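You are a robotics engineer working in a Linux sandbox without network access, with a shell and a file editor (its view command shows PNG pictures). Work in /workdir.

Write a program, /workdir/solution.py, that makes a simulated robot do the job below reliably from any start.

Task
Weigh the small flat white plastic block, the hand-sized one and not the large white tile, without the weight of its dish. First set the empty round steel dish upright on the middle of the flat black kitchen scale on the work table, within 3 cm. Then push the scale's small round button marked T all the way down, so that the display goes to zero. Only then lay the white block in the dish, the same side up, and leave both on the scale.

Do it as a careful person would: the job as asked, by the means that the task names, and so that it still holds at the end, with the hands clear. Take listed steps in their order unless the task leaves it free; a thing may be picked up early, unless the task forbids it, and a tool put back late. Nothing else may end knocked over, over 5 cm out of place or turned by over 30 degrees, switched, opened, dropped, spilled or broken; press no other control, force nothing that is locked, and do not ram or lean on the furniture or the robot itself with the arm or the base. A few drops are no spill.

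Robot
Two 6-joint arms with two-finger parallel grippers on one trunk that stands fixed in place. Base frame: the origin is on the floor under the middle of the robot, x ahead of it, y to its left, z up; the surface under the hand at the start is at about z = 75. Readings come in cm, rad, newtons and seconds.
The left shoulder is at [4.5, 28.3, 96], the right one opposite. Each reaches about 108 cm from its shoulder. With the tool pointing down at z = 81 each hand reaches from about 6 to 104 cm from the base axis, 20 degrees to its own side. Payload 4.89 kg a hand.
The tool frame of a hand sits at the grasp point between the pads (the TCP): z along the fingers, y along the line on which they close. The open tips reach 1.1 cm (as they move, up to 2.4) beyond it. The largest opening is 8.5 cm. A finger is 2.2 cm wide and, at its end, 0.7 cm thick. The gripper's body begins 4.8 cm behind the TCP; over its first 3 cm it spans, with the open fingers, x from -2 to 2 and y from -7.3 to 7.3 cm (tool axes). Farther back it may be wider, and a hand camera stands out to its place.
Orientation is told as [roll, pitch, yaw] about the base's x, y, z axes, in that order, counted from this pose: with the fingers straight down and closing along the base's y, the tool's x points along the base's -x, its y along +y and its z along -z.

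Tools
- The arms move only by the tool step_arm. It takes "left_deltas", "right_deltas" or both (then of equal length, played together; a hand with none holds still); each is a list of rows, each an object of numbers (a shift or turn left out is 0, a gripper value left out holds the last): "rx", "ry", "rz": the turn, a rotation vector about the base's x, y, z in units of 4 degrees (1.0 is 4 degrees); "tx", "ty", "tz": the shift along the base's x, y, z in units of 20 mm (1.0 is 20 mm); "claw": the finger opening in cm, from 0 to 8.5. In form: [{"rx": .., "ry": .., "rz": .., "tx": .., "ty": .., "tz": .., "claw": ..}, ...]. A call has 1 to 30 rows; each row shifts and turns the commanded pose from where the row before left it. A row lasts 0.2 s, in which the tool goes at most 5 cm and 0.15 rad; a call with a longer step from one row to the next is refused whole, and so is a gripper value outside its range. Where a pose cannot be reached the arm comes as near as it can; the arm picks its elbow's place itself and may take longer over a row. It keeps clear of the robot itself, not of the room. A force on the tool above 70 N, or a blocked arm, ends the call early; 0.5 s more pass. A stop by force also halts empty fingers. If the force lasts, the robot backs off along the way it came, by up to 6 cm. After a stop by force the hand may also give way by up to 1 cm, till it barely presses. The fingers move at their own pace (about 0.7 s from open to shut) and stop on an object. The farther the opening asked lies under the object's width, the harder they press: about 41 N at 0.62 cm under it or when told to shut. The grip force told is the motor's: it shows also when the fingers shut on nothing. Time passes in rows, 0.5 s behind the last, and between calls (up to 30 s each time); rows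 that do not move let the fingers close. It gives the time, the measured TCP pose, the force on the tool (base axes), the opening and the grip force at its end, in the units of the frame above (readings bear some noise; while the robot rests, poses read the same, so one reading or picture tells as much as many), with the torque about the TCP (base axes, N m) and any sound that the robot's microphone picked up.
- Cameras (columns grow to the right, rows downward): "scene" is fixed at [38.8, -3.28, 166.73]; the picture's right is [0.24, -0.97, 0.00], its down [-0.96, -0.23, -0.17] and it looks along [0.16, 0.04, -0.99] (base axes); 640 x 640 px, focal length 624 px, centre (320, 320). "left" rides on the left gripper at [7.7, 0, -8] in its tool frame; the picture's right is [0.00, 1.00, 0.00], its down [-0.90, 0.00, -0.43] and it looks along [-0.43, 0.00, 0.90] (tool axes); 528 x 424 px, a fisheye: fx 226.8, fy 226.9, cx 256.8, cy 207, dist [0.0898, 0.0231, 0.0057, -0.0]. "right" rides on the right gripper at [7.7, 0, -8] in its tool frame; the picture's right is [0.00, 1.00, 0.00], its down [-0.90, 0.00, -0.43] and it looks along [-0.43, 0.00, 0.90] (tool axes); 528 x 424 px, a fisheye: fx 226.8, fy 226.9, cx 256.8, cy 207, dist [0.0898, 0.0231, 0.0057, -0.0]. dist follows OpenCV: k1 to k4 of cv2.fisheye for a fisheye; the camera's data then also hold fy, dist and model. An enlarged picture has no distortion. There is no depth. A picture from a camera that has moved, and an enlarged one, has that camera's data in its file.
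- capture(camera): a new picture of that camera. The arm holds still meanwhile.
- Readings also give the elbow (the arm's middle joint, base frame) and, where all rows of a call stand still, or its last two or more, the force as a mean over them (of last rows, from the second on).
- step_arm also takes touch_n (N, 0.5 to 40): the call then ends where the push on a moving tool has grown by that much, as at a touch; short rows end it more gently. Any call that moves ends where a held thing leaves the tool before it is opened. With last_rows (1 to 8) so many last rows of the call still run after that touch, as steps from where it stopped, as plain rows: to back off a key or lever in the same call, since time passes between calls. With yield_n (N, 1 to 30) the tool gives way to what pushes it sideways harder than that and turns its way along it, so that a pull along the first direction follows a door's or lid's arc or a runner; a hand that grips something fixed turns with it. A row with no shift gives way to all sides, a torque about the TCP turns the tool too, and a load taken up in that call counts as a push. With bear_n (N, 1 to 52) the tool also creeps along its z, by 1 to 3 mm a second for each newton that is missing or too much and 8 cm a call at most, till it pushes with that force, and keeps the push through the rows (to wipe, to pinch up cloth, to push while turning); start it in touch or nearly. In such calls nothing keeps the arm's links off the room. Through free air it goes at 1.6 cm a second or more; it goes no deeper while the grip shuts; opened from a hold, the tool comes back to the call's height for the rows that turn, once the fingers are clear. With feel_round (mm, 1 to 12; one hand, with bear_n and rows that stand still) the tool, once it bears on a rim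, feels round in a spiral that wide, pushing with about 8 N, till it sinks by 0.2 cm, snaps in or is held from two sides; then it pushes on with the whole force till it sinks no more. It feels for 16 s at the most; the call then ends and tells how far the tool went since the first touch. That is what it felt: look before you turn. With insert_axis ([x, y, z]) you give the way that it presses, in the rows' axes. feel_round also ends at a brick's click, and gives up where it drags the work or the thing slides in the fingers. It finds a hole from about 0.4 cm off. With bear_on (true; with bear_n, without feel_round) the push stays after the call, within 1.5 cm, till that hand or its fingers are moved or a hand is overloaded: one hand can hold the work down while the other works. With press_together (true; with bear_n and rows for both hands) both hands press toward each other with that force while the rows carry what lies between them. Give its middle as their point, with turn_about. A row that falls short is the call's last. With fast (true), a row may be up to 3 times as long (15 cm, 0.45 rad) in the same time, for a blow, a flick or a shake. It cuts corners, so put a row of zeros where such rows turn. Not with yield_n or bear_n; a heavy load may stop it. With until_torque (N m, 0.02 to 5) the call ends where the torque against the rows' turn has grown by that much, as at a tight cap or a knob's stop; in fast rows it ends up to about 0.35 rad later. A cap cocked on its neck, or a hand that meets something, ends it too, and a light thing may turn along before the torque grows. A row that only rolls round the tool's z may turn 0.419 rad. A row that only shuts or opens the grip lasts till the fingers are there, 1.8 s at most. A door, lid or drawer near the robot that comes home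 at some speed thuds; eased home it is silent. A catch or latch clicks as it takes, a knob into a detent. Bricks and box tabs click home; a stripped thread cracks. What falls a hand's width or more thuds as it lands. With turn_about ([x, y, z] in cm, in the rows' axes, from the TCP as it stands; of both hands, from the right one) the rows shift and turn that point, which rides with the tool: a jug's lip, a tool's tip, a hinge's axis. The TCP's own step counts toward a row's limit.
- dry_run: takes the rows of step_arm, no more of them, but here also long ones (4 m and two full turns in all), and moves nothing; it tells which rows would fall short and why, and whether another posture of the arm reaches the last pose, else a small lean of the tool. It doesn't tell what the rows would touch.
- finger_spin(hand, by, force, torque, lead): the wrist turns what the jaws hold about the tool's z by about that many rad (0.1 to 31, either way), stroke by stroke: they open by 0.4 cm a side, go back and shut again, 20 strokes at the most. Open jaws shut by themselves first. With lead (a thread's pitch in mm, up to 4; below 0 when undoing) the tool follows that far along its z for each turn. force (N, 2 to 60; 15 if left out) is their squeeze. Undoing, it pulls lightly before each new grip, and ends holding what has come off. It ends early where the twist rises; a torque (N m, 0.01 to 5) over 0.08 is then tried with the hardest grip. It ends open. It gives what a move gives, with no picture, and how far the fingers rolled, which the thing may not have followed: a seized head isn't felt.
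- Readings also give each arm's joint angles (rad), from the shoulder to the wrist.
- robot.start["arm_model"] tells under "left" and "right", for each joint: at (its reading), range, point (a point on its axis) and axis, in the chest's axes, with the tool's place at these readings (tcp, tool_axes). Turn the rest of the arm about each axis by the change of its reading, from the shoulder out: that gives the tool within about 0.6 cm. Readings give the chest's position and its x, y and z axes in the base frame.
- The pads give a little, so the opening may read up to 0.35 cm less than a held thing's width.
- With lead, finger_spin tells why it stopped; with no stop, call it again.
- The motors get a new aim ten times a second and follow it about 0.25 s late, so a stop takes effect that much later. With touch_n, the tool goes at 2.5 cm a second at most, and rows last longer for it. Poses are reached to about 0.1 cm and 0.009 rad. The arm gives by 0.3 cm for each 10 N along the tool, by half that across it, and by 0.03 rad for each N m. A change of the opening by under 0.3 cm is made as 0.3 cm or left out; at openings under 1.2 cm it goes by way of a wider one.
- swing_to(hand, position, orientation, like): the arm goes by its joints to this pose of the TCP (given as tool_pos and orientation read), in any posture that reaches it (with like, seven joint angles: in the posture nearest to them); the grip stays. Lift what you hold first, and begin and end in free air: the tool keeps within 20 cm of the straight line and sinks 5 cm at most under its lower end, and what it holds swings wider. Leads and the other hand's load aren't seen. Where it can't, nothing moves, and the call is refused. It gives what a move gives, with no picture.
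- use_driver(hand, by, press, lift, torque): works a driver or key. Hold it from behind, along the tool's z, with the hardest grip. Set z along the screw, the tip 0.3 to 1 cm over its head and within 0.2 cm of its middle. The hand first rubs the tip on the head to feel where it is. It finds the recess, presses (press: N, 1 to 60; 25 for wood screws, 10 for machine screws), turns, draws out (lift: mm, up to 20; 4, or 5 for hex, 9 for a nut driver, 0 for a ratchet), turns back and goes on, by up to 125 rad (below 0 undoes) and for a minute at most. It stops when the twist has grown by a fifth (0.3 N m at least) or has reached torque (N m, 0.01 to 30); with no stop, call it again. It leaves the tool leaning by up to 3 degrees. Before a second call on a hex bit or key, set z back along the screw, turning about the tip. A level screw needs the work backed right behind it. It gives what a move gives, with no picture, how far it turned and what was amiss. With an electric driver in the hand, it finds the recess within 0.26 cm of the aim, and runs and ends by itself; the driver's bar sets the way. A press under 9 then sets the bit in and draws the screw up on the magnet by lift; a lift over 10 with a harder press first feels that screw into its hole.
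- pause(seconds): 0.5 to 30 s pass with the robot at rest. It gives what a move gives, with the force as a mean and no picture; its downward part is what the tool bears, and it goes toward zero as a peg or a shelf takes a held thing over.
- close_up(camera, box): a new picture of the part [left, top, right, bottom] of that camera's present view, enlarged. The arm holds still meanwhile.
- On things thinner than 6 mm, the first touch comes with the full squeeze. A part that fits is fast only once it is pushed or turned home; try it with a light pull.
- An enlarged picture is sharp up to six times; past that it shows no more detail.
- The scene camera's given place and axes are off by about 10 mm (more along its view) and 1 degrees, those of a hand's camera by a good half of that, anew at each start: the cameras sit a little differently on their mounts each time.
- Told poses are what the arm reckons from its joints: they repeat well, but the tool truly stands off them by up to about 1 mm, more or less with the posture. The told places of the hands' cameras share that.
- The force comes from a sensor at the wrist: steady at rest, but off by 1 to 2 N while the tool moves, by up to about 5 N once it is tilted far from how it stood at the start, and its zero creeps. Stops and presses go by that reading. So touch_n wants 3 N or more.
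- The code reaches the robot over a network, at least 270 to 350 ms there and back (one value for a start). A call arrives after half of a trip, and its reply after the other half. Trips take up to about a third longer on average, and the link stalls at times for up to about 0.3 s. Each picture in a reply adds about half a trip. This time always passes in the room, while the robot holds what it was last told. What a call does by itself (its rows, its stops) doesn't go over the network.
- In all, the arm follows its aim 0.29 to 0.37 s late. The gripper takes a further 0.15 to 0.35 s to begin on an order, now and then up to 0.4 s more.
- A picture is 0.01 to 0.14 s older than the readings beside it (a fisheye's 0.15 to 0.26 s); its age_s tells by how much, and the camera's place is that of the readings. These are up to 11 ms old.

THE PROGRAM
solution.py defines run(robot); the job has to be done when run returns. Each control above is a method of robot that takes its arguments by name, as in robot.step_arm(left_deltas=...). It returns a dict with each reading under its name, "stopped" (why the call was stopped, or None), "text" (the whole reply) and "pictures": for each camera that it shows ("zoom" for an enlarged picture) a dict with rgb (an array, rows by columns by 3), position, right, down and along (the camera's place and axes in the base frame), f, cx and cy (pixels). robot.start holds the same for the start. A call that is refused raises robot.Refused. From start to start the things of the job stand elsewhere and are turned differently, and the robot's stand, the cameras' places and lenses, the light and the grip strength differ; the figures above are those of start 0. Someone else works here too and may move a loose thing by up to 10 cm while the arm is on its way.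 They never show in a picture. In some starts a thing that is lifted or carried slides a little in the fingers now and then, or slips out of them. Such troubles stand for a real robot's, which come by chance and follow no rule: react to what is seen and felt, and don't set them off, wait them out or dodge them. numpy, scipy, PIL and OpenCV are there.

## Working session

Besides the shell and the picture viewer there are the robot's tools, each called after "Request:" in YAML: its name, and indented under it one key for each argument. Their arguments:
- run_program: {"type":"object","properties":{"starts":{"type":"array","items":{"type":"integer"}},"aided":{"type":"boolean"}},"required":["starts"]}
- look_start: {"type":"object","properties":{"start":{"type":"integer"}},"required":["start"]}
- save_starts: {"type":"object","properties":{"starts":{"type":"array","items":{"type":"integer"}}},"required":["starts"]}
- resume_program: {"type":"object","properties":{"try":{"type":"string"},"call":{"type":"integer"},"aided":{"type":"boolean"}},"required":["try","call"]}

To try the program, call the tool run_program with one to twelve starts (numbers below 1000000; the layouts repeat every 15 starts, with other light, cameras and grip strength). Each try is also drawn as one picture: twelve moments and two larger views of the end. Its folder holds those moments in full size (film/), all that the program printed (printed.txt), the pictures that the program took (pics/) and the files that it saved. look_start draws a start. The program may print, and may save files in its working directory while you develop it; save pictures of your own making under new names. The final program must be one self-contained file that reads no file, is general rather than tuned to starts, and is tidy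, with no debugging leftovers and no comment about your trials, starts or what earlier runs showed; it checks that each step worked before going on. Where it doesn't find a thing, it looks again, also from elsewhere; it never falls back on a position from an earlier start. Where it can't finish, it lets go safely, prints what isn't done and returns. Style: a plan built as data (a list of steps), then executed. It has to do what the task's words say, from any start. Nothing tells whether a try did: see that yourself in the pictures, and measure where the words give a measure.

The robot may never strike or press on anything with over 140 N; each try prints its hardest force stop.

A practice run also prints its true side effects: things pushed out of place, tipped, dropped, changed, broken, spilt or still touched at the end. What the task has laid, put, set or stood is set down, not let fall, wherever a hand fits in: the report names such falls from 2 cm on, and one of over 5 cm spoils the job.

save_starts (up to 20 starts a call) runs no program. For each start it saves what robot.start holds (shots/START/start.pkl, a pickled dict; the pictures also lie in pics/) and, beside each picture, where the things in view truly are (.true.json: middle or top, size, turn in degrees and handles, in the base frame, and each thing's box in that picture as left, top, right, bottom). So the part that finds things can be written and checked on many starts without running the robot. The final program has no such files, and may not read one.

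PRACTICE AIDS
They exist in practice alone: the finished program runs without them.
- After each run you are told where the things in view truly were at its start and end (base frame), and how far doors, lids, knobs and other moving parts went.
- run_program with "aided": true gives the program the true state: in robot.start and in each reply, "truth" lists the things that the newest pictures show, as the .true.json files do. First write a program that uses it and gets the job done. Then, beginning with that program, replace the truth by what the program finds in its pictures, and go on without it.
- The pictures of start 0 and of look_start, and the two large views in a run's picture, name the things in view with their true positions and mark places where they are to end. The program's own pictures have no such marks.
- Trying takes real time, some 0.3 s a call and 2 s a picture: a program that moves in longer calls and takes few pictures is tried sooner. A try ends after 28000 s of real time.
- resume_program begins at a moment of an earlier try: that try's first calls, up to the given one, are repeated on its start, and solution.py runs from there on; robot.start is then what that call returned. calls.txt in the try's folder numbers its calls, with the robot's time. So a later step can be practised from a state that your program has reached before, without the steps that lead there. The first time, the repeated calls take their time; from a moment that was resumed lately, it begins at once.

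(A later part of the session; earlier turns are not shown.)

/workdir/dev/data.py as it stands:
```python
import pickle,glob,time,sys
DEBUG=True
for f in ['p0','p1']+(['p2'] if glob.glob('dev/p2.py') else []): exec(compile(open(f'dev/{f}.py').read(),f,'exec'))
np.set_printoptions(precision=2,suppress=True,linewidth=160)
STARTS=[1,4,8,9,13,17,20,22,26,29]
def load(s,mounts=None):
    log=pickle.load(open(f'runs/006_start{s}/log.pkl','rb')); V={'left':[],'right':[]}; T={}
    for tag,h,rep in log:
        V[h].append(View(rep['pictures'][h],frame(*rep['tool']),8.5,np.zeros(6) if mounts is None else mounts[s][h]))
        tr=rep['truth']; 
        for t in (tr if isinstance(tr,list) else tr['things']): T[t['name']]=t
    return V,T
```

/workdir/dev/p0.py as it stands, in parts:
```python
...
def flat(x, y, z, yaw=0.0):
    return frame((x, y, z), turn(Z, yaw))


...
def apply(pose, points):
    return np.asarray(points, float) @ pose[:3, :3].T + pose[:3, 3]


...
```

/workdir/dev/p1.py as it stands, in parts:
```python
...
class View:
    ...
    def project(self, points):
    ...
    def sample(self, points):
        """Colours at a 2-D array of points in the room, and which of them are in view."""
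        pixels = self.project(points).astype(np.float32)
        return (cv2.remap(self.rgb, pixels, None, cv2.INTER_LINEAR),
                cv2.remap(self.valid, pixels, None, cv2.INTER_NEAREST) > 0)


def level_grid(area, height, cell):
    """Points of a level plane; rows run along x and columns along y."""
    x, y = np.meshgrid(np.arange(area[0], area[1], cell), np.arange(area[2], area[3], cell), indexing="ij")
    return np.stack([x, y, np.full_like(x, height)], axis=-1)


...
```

View /workdir/dev/v.png

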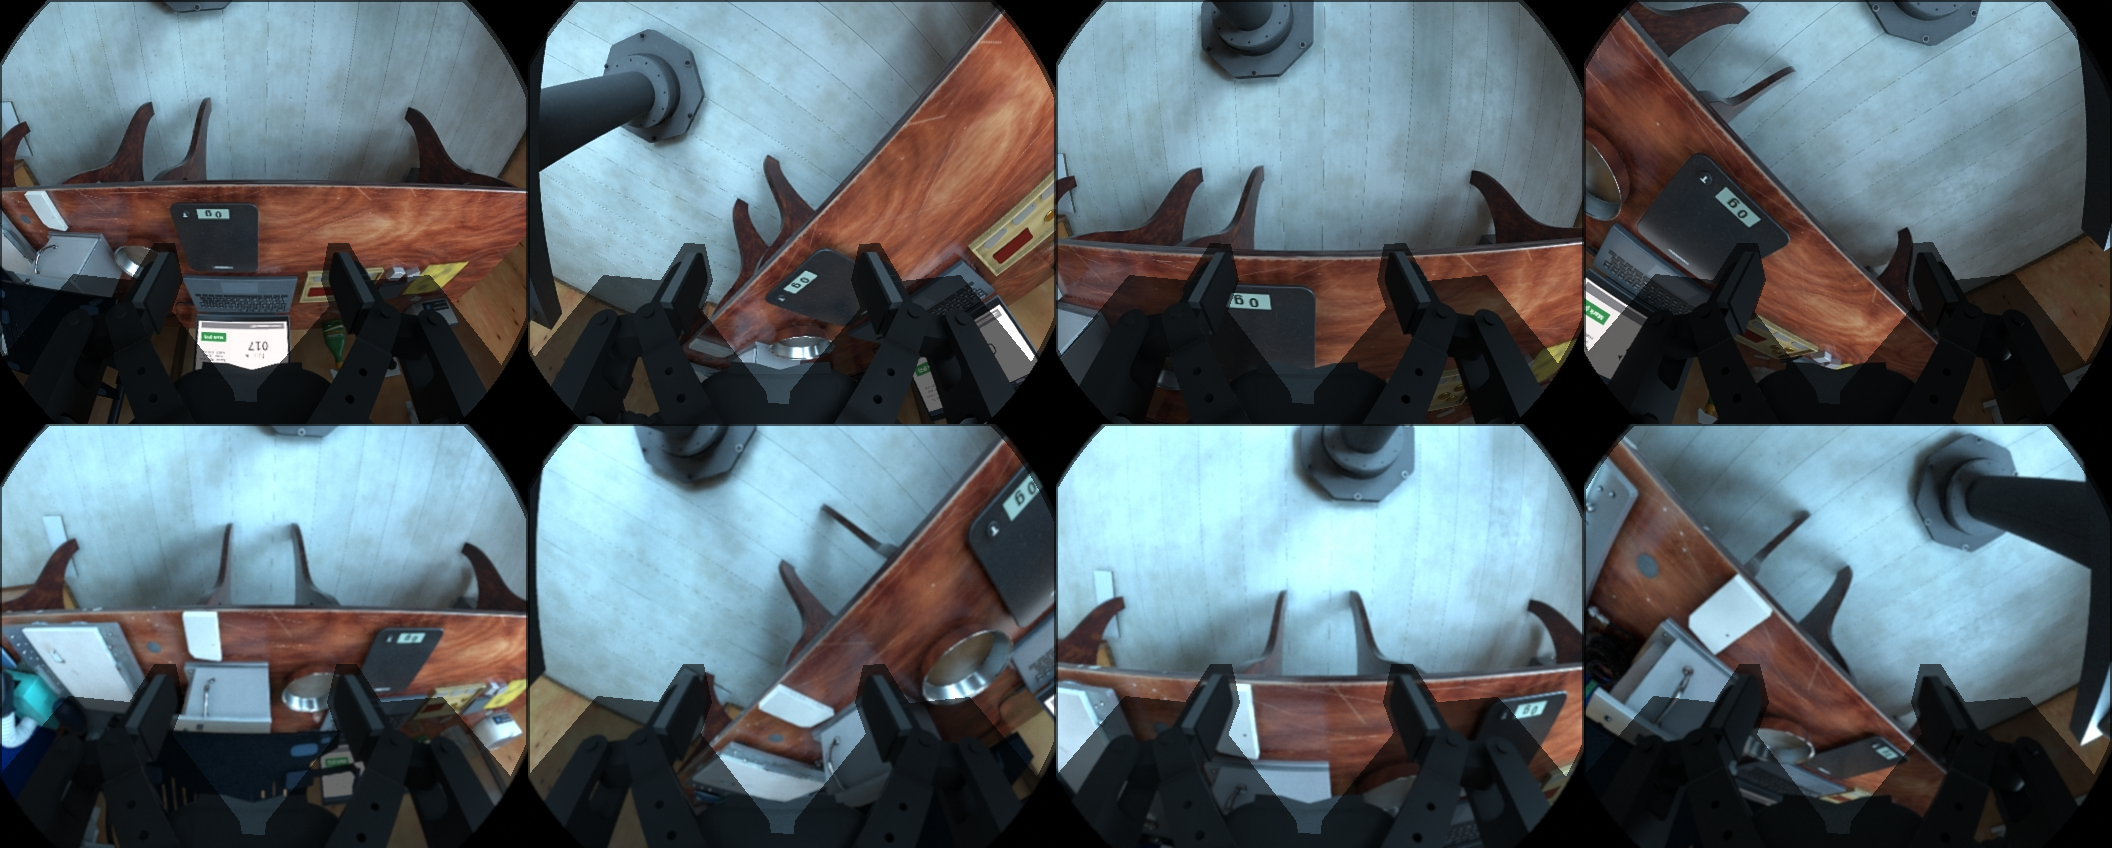

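View /workdir/start0/pics/000_scene.png

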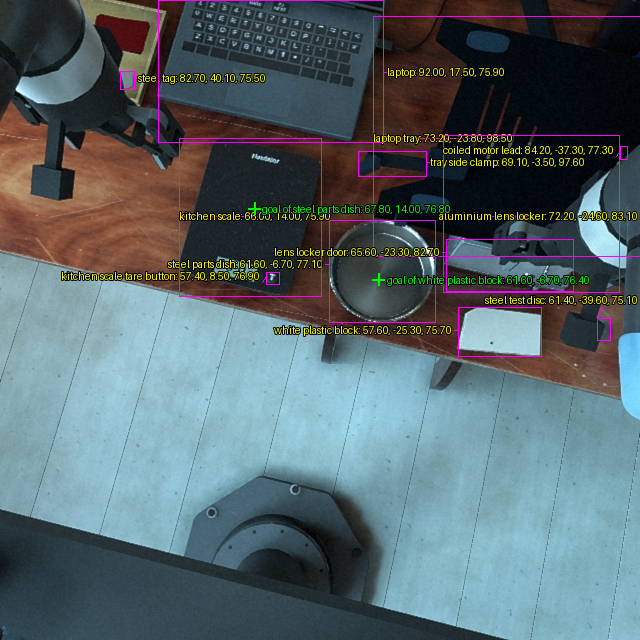

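```bash
cd /workdir; python3 - <<'E'
exec(open('dev/data.py').read())
V,T=load(8)
for k,t in T.items(): print(k,{a:b for a,b in t.items() if a not in('name',)})
import json,glob
for s in range(15):
    T={}
    for f in glob.glob(f'shots/{s}/**/*.true.json',recursive=True):
        d=json.load(open(f)); d=d if isinstance(d,list) else d['things']
        for t in d: T[t['name']]=t
    print(s,[(k[:10],t.get('middle',t.get('top')),t.get('turn')) for k,t in T.items() if any(w in k for w in('dish','block','scale','locker'))])
E
```

```text
steel parts dish {'centre': [77.1, -4.6, 77.1], 'size': [15.0, 14.6, 4.2], 'yaw': 1.0, 'tilt': 0, 'foot_top_z': [75.0, 79.2]}
kitchen scale pan {'top': [72.8, 14.0, 76.8], 'size': [14.6, 14.0], 'yaw': -90.0}
kitchen scale tare button {'centre': [62.4, 8.5, 76.9], 'handles': [[62.4, 8.5, 77.1]], 'moves': 'slides', 'axis': [0.0, 0.0, -1.0], 'now': -0.0, 'shut_open': [0.0, 0.2]}
white plastic block {'centre': [63.1, -28.2, 75.7], 'size': [6.5, 11.6, 1.4], 'yaw': -90.0, 'tilt': 0, 'foot_top_z': [75.0, 76.4]}
dish {'top': [77.1, -4.6, 76.4], 'size': [9.4, 9.4], 'yaw': 1.0}
lens locker door {'centre': [70.6, -23.3, 82.7], 'handles': [[67.8, -26.8, 84.3]], 'moves': 'turns', 'axis': [0.0, 0.0, -1.0], 'pivot': [70.4, -15.5, 75.0], 'now': 0.0, 'shut_open': [0.0, 100.0]}
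tray side clamp {'centre': [74.0, -44.1, 97.6], 'handles': [[73.0, -46.2, 97.1]], 'moves': 'slides', 'axis': [0.0, 1.0, 0.0], 'now': 0.0, 'shut_open': [0.0, 6.4]}
laptop tray {'centre': [78.2, -23.8, 98.5], 'handles': [[86.8, -32.9, 107.3]], 'moves': 'turns', 'axis': [0.0, 1.0, 0.0], 'pivot': [80.5, -23.8, 97.3], 'now': -0.0, 'shut_open': [0.0, 40.0]}
kitchen scale {'centre': [71.0, 14.0, 75.9], 'size': [17.0, 22.0, 1.8], 'yaw': -90.0, 'tilt': 0, 'foot_top_z': [75.0, 76.8]}
aluminium lens locker {'centre': [77.2, -24.6, 83.1], 'size': [18.1, 15.5, 16.2], 'yaw': -90.0, 'tilt': 0, 'foot_top_z': [75.0, 91.2]}
steel test disc {'centre': [66.4, -39.6, 75.1], 'size': [3.2, 3.2, 0.2], 'yaw': -70.0, 'tilt': 0, 'foot_top_z': [75.0, 75.2]}
stop screw {'centre': [63.7, -47.8, 77.9], 'size': [1.0, 1.0, 0.8], 'yaw': -90.0, 'tilt': 0, 'foot_top_z': [77.5, 78.3]}
steel tag {'centre': [87.7, 40.1, 75.5], 'size': [5.0, 2.9, 0.2], 'yaw': -73.0, 'tilt': 0, 'foot_top_z': [75.4, 75.6]}
round metal plug {'centre': [80.9, -42.0, 75.8], 'size': [3.6, 1.7, 1.7], 'yaw': -86.0, 'tilt': 0, 'foot_top_z': [75.0, 76.7]}
motor lead {'centre': [80.6, -37.2, 75.6], 'corners': [[81.7, -35.2, 75.5], [80.3, -35.6, 75.5], [80.8, -40.0, 75.8], [80.8, -40.0, 75.8]], 'top_z': 75.8}
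0 [('steel part', None, None), ('kitchen sc', [67.8, 14.0, 76.8], None), ('kitchen sc', None, None), ('white plas', None, None), ('dish', [61.6, -6.7, 76.4], None), ('lens locke', None, None), ('aluminium ', None, None), ('kitchen sc', None, None)]
1 [('steel part', None, None), ('kitchen sc', [72.8, 24.0, 76.8], None), ('kitchen sc', None, None), ('white plas', None, None), ('dish', [65.5, 5.0, 76.4], None), ('lens locke', None, None), ('kitchen sc', None, None), ('aluminium ', None, None)]
2 [('steel part', None, None), ('kitchen sc', [72.8, 19.0, 76.8], None), ('kitchen sc', None, None), ('white plas', None, None), ('dish', [70.7, -0.3, 76.4], None), ('lens locke', None, None), ('kitchen sc', None, None), ('aluminium ', None, None)]
3 [('steel part', None, None), ('kitchen sc', [67.8, 14.0, 76.8], None), ('kitchen sc', None, None), ('white plas', None, None), ('dish', [60.5, -5.0, 76.4], None), ('lens locke', None, None), ('aluminium ', None, None), ('kitchen sc', None, None)]
4 [('steel part', None, None), ('kitchen sc', [67.8, 19.0, 76.8], None), ('kitchen sc', None, None), ('white plas', None, None), ('dish', [65.6, -0.3, 76.4], None), ('lens locke', None, None), ('aluminium ', None, None), ('kitchen sc', None, None)]
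5 [('steel part', None, None), ('kitchen sc', [67.8, 19.0, 76.8], None), ('kitchen sc', None, None), ('white plas', None, None), ('dish', [60.5, 0.0, 76.4], None), ('lens locke', None, None), ('aluminium ', None, None), ('kitchen sc', None, None)]
6 [('steel part', None, None), ('kitchen sc', [67.8, 19.0, 76.8], None), ('kitchen sc', None, None), ('white plas', None, None), ('dish', [64.4, -1.4, 76.4], None), ('lens locke', None, None), ('aluminium ', None, None), ('kitchen sc', None, None)]
7 [('steel part', None, None), ('kitchen sc', [72.8, 24.0, 76.8], None), ('kitchen sc', None, None), ('white plas', None, None), ('dish', [69.1, 5.3, 76.4], None), ('lens locke', None, None), ('aluminium ', None, None), ('kitchen sc', None, None)]
8 [('steel part', None, None), ('kitchen sc', [72.8, 14.0, 76.8], None), ('kitchen sc', None, None), ('white plas', None, None), ('dish', [77.1, -4.6, 76.4], None), ('lens locke', None, None), ('kitchen sc', None, None), ('aluminium ', None, None)]
9 [('steel part', None, None), ('kitchen sc', [67.8, 24.0, 76.8], None), ('kitchen sc', None, None), ('white plas', None, None), ('dish', [68.0, 4.4, 76.4], None), ('lens locke', None, None), ('aluminium ', None, None), ('kitchen sc', None, None)]
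10 [('steel part', None, None), ('kitchen sc', [67.8, 14.0, 76.8], None), ('kitchen sc', None, None), ('white plas', None, None), ('dish', [62.0, -5.1, 76.4], None), ('lens locke', None, None), ('aluminium ', None, None), ('kitchen sc', None, None)]
11 [('steel part', None, None), ('kitchen sc', [67.8, 24.0, 76.8], None), ('kitchen sc', None, None), ('white plas', None, None), ('dish', [60.5, 5.0, 76.4], None), ('lens locke', None, None), ('aluminium ', None, None), ('kitchen sc', None, None)]
12 [('steel part', None, None), ('kitchen sc', [67.8, 19.0, 76.8], None), ('kitchen sc', None, None), ('white plas', None, None), ('dish', [60.7, -0.9, 76.4], None), ('lens locke', None, None), ('aluminium ', None, None), ('kitchen sc', None, None)]
13 [('steel part', None, None), ('kitchen sc', [62.8, 14.0, 76.8], None), ('kitchen sc', None, None), ('white plas', None, None), ('dish', [57.8, -5.7, 76.4], None), ('lens locke', None, None), ('aluminium ', None, None), ('kitchen sc', None, None)]
14 [('steel part', None, None), ('kitchen sc', [67.8, 19.0, 76.8], None), ('kitchen sc', None, None), ('white plas', None, None), ('dish', [63.5, -0.5, 76.4], None), ('lens locke', None, None), ('aluminium ', None, None), ('kitchen sc', None, None)]
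```

```bash
cd /workdir; python3 - <<'E'
exec(open('dev/data.py').read())
import json,glob
for s in range(15):
    T={}
    for f in glob.glob(f'shots/{s}/**/*.true.json',recursive=True):
        d=json.load(open(f)); d=d if isinstance(d,list) else d['things']
        for t in d: T[t['name']]=t
    sc=np.array(T['kitchen scale']['centre'])-[66,14,0]
    d=np.array(T['steel parts dish']['centre'])-sc; b=np.array(T['white plastic block']['centre'])-sc
    print(s,sc[:2],'dish',d[:2],'block',b[:2],T['white plastic block']['yaw'])
M=pickle.load(open('dev/mounts.pkl','rb'))
ims=[]
for s in [8,13,1]:
    V,T=load(s,M)
    row=[]
    g=level_grid((45,90,-45,40),76.4,0.2)
    for h,i in(('left',0),('left',4),('right',0),('right',4)):
        rgb,seen=V[h][i].sample(g); im=(rgb*seen[...,None]).astype(np.uint8)[::-1,::-1,::-1]
        row.append(im)
    ims.append(np.hstack(row))
cv2.imwrite('dev/v.png',np.vstack(ims))
E
```

```text
0 [0. 0.] dish [61.6 -6.7] block [ 57.6 -25.3] 10.0
1 [ 5. 10.] dish [60.5 -5. ] block [ 56.3 -32.9] 91.0
2 [5. 5.] dish [65.7 -5.3] block [ 58.1 -28.2] -90.0
3 [0. 0.] dish [60.5 -5. ] block [ 57.2 -23.4] -23.0
4 [0. 5.] dish [65.6 -5.3] block [ 58.1 -28.2] -90.0
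5 [0. 5.] dish [60.5 -5. ] block [ 56.6 -21.2] 87.0
6 [0. 5.] dish [64.4 -6.4] block [ 57.  -26.2] -18.0
7 [ 5. 10.] dish [64.1 -4.7] block [ 56.7 -25.3] -156.0
8 [5. 0.] dish [72.1 -4.6] block [ 58.1 -28.2] -90.0
9 [ 0. 10.] dish [68.  -5.6] block [ 58.5 -25.1] -13.0
10 [0. 0.] dish [62.  -5.1] block [ 57. -31.] -178.0
11 [ 0. 10.] dish [60.5 -5. ] block [ 57.3 -27.2] -31.0
12 [0. 5.] dish [60.7 -5.9] block [ 57.1 -31.7] -95.0
13 [-5.  0.] dish [62.8 -5.7] block [ 55.  -31.9] 0.0
14 [0. 5.] dish [63.5 -5.5] block [ 56.2 -23.4] 155.0
```

View /workdir/dev/v.png

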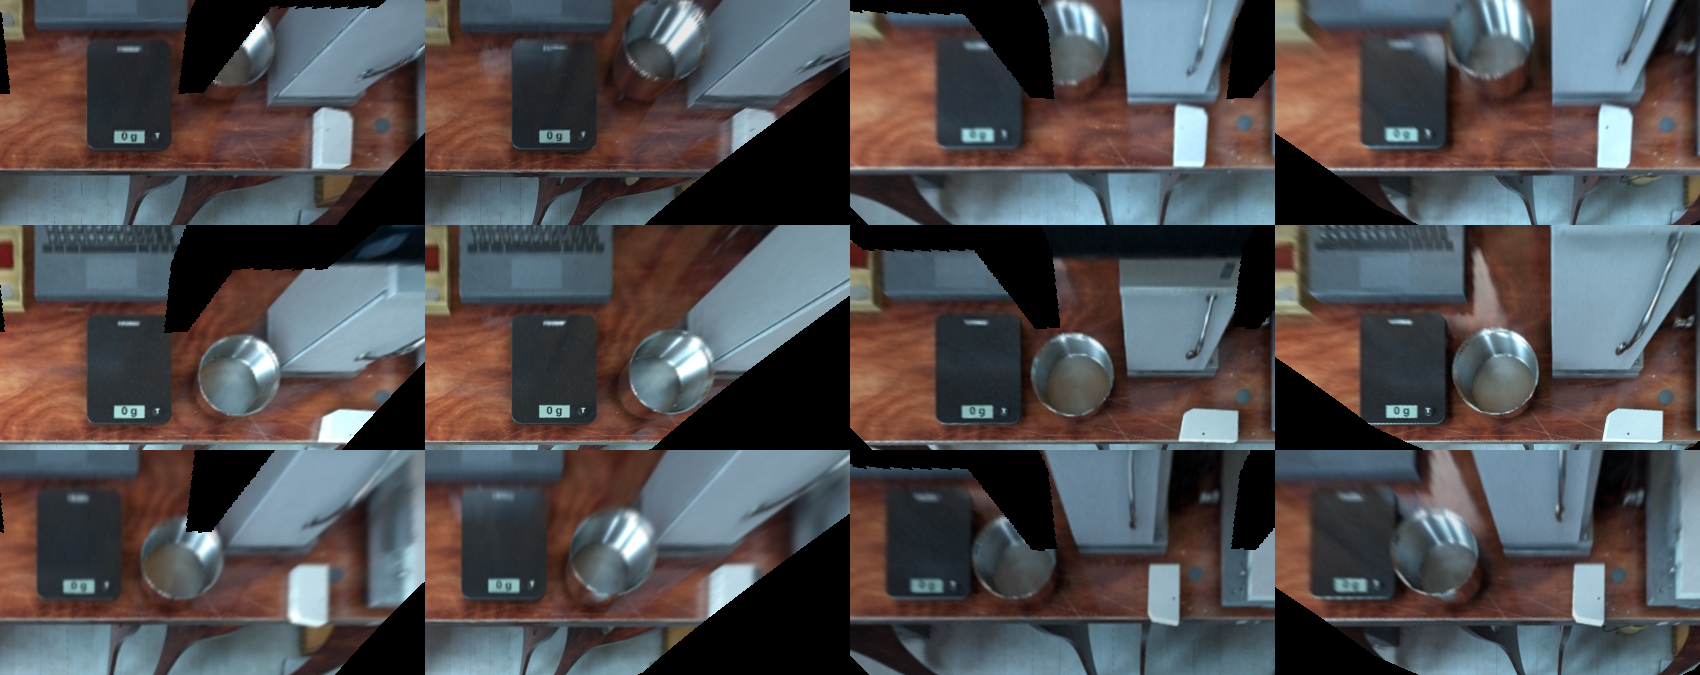

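```bash
cd /workdir; cat > dev/t4.py <<'E'
exec(open('dev/data.py').read())
M=pickle.load(open('dev/mounts.pkl','rb'))
rows=[[],[],[]]
for s in STARTS[:8]:
    V,T=load(s,M)
    b=T['white plastic block']; P=flat(*b['centre'][:2],76.4,b['yaw'])
    g=level_grid((-5,5,-7.5,7.5),0,0.04)
    rgb,seen=V['right'][3].sample(apply(P,g)); im=np.ascontiguousarray((rgb*seen[...,None]).astype(np.uint8)[:,:,::-1].transpose(1,0,2))
    cv2.rectangle(im,(int(1.75/.04),int(1.7/.04)),(int(8.25/.04),int(13.3/.04)),(0,255,0),1)
    rows[0].append(im)
    b=T['kitchen scale']; P=flat(*b['centre'][:2],76.8,0)
    g=level_grid((-13,-3,-9.5,5.5),0,0.04)
    rgb,seen=V['left'][3].sample(apply(P,g)); im=np.ascontiguousarray((rgb*seen[...,None]).astype(np.uint8)[:,:,::-1].transpose(1,0,2))
    cv2.rectangle(im,(int(2/.04),int(1/.04)),(999,999),(0,255,0),1); cv2.circle(im,(int(4.4/.04),int(4/.04)),25,(0,255,0),1)
    rows[1].append(im)
    b=T['steel parts dish']; P=flat(*b['centre'][:2],79.2,b['yaw'])
    g=level_grid((-10,10,-10,10),0,0.08)
    rgb,seen=V['left'][4].sample(apply(P,g)); im=np.ascontiguousarray((rgb*seen[...,None]).astype(np.uint8)[:,:,::-1].transpose(1,0,2))
    for a in range(0,360,15): cv2.circle(im,(int(125+7.5/.08*np.cos(np.radians(a))),int(125+7.3/.08*np.sin(np.radians(a)))),1,(0,255,0),-1)
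    rows[2].append(im)
cv2.imwrite('dev/v.png',np.vstack([np.hstack(r) for r in rows]))
E
python3 dev/t4.py
```

```text
(no output)
```

View /workdir/dev/v.png

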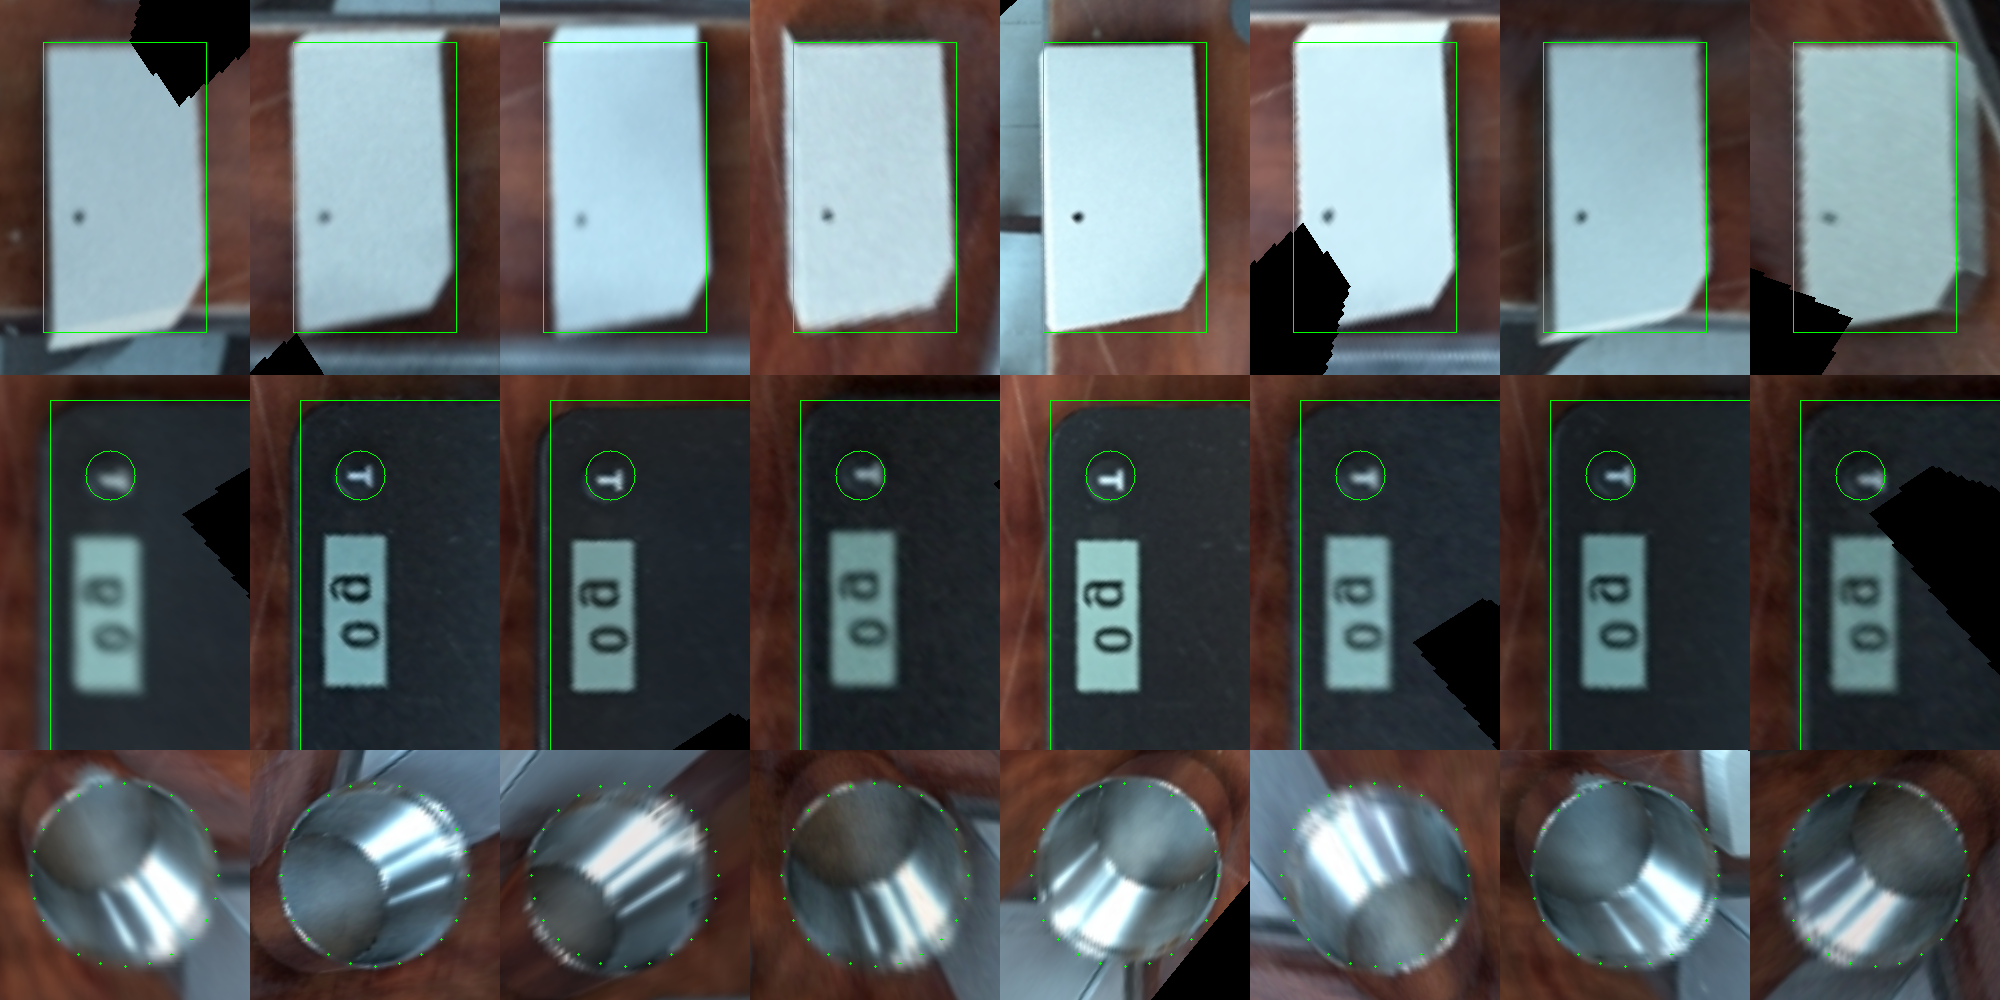

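```bash
cd /workdir; cat > dev/t5.py <<'E'
exec(open('dev/data.py').read())
M=pickle.load(open('dev/mounts.pkl','rb'))
rows=[]
for s in [13,9]:
    V,T=load(s,M); row=[]
    off=np.array(T['kitchen scale']['centre'])-[66,14,75.9]
    for h,i in (('right',0),('right',4),('right',3),('left',4)):
        v=V[h][i]; im=cv2.resize(v.rgb.astype(np.uint8)[:,:,::-1],None,fx=3,fy=3,interpolation=cv2.INTER_CUBIC)
        im=(255*(im/255.)**0.75).astype(np.uint8)
        def line(a,b,c=(0,255,0)):
            p=v.project(np.linspace(a,b,12)+off)*3+1
            for q in p: cv2.circle(im,tuple(int(x) for x in q),1,c,-1)
        line((64.45,-15.55,75),(64.45,-33.65,75)); line((64.45,-15.55,75),(80,-15.55,75)); line((64.45,-33.65,75),(80,-33.65,75))
        line((65.2,-15.55,75),(65.2,-15.55,88.8),(0,255,255)); line((65.2,-33.65,75),(65.2,-33.65,88.8),(0,255,255))
        line((65.2,-3.5,91.2),(65.2,-44,91.2),(255,0,255)); line((52,20,75),(52,-50,75),(255,255,0))
        c=(v.project(np.array([64,-24,82])+off)*3).astype(int); im=np.pad(im,((400,400),(400,400),(0,0)))
        row.append(im[c[1]+130:c[1]+650,c[0]+140:c[0]+660][::-1,::-1])
    rows.append(np.hstack(row))
cv2.imwrite('dev/v.png',np.vstack(rows))
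E
python3 dev/t5.py
```

```text
(no output)
```

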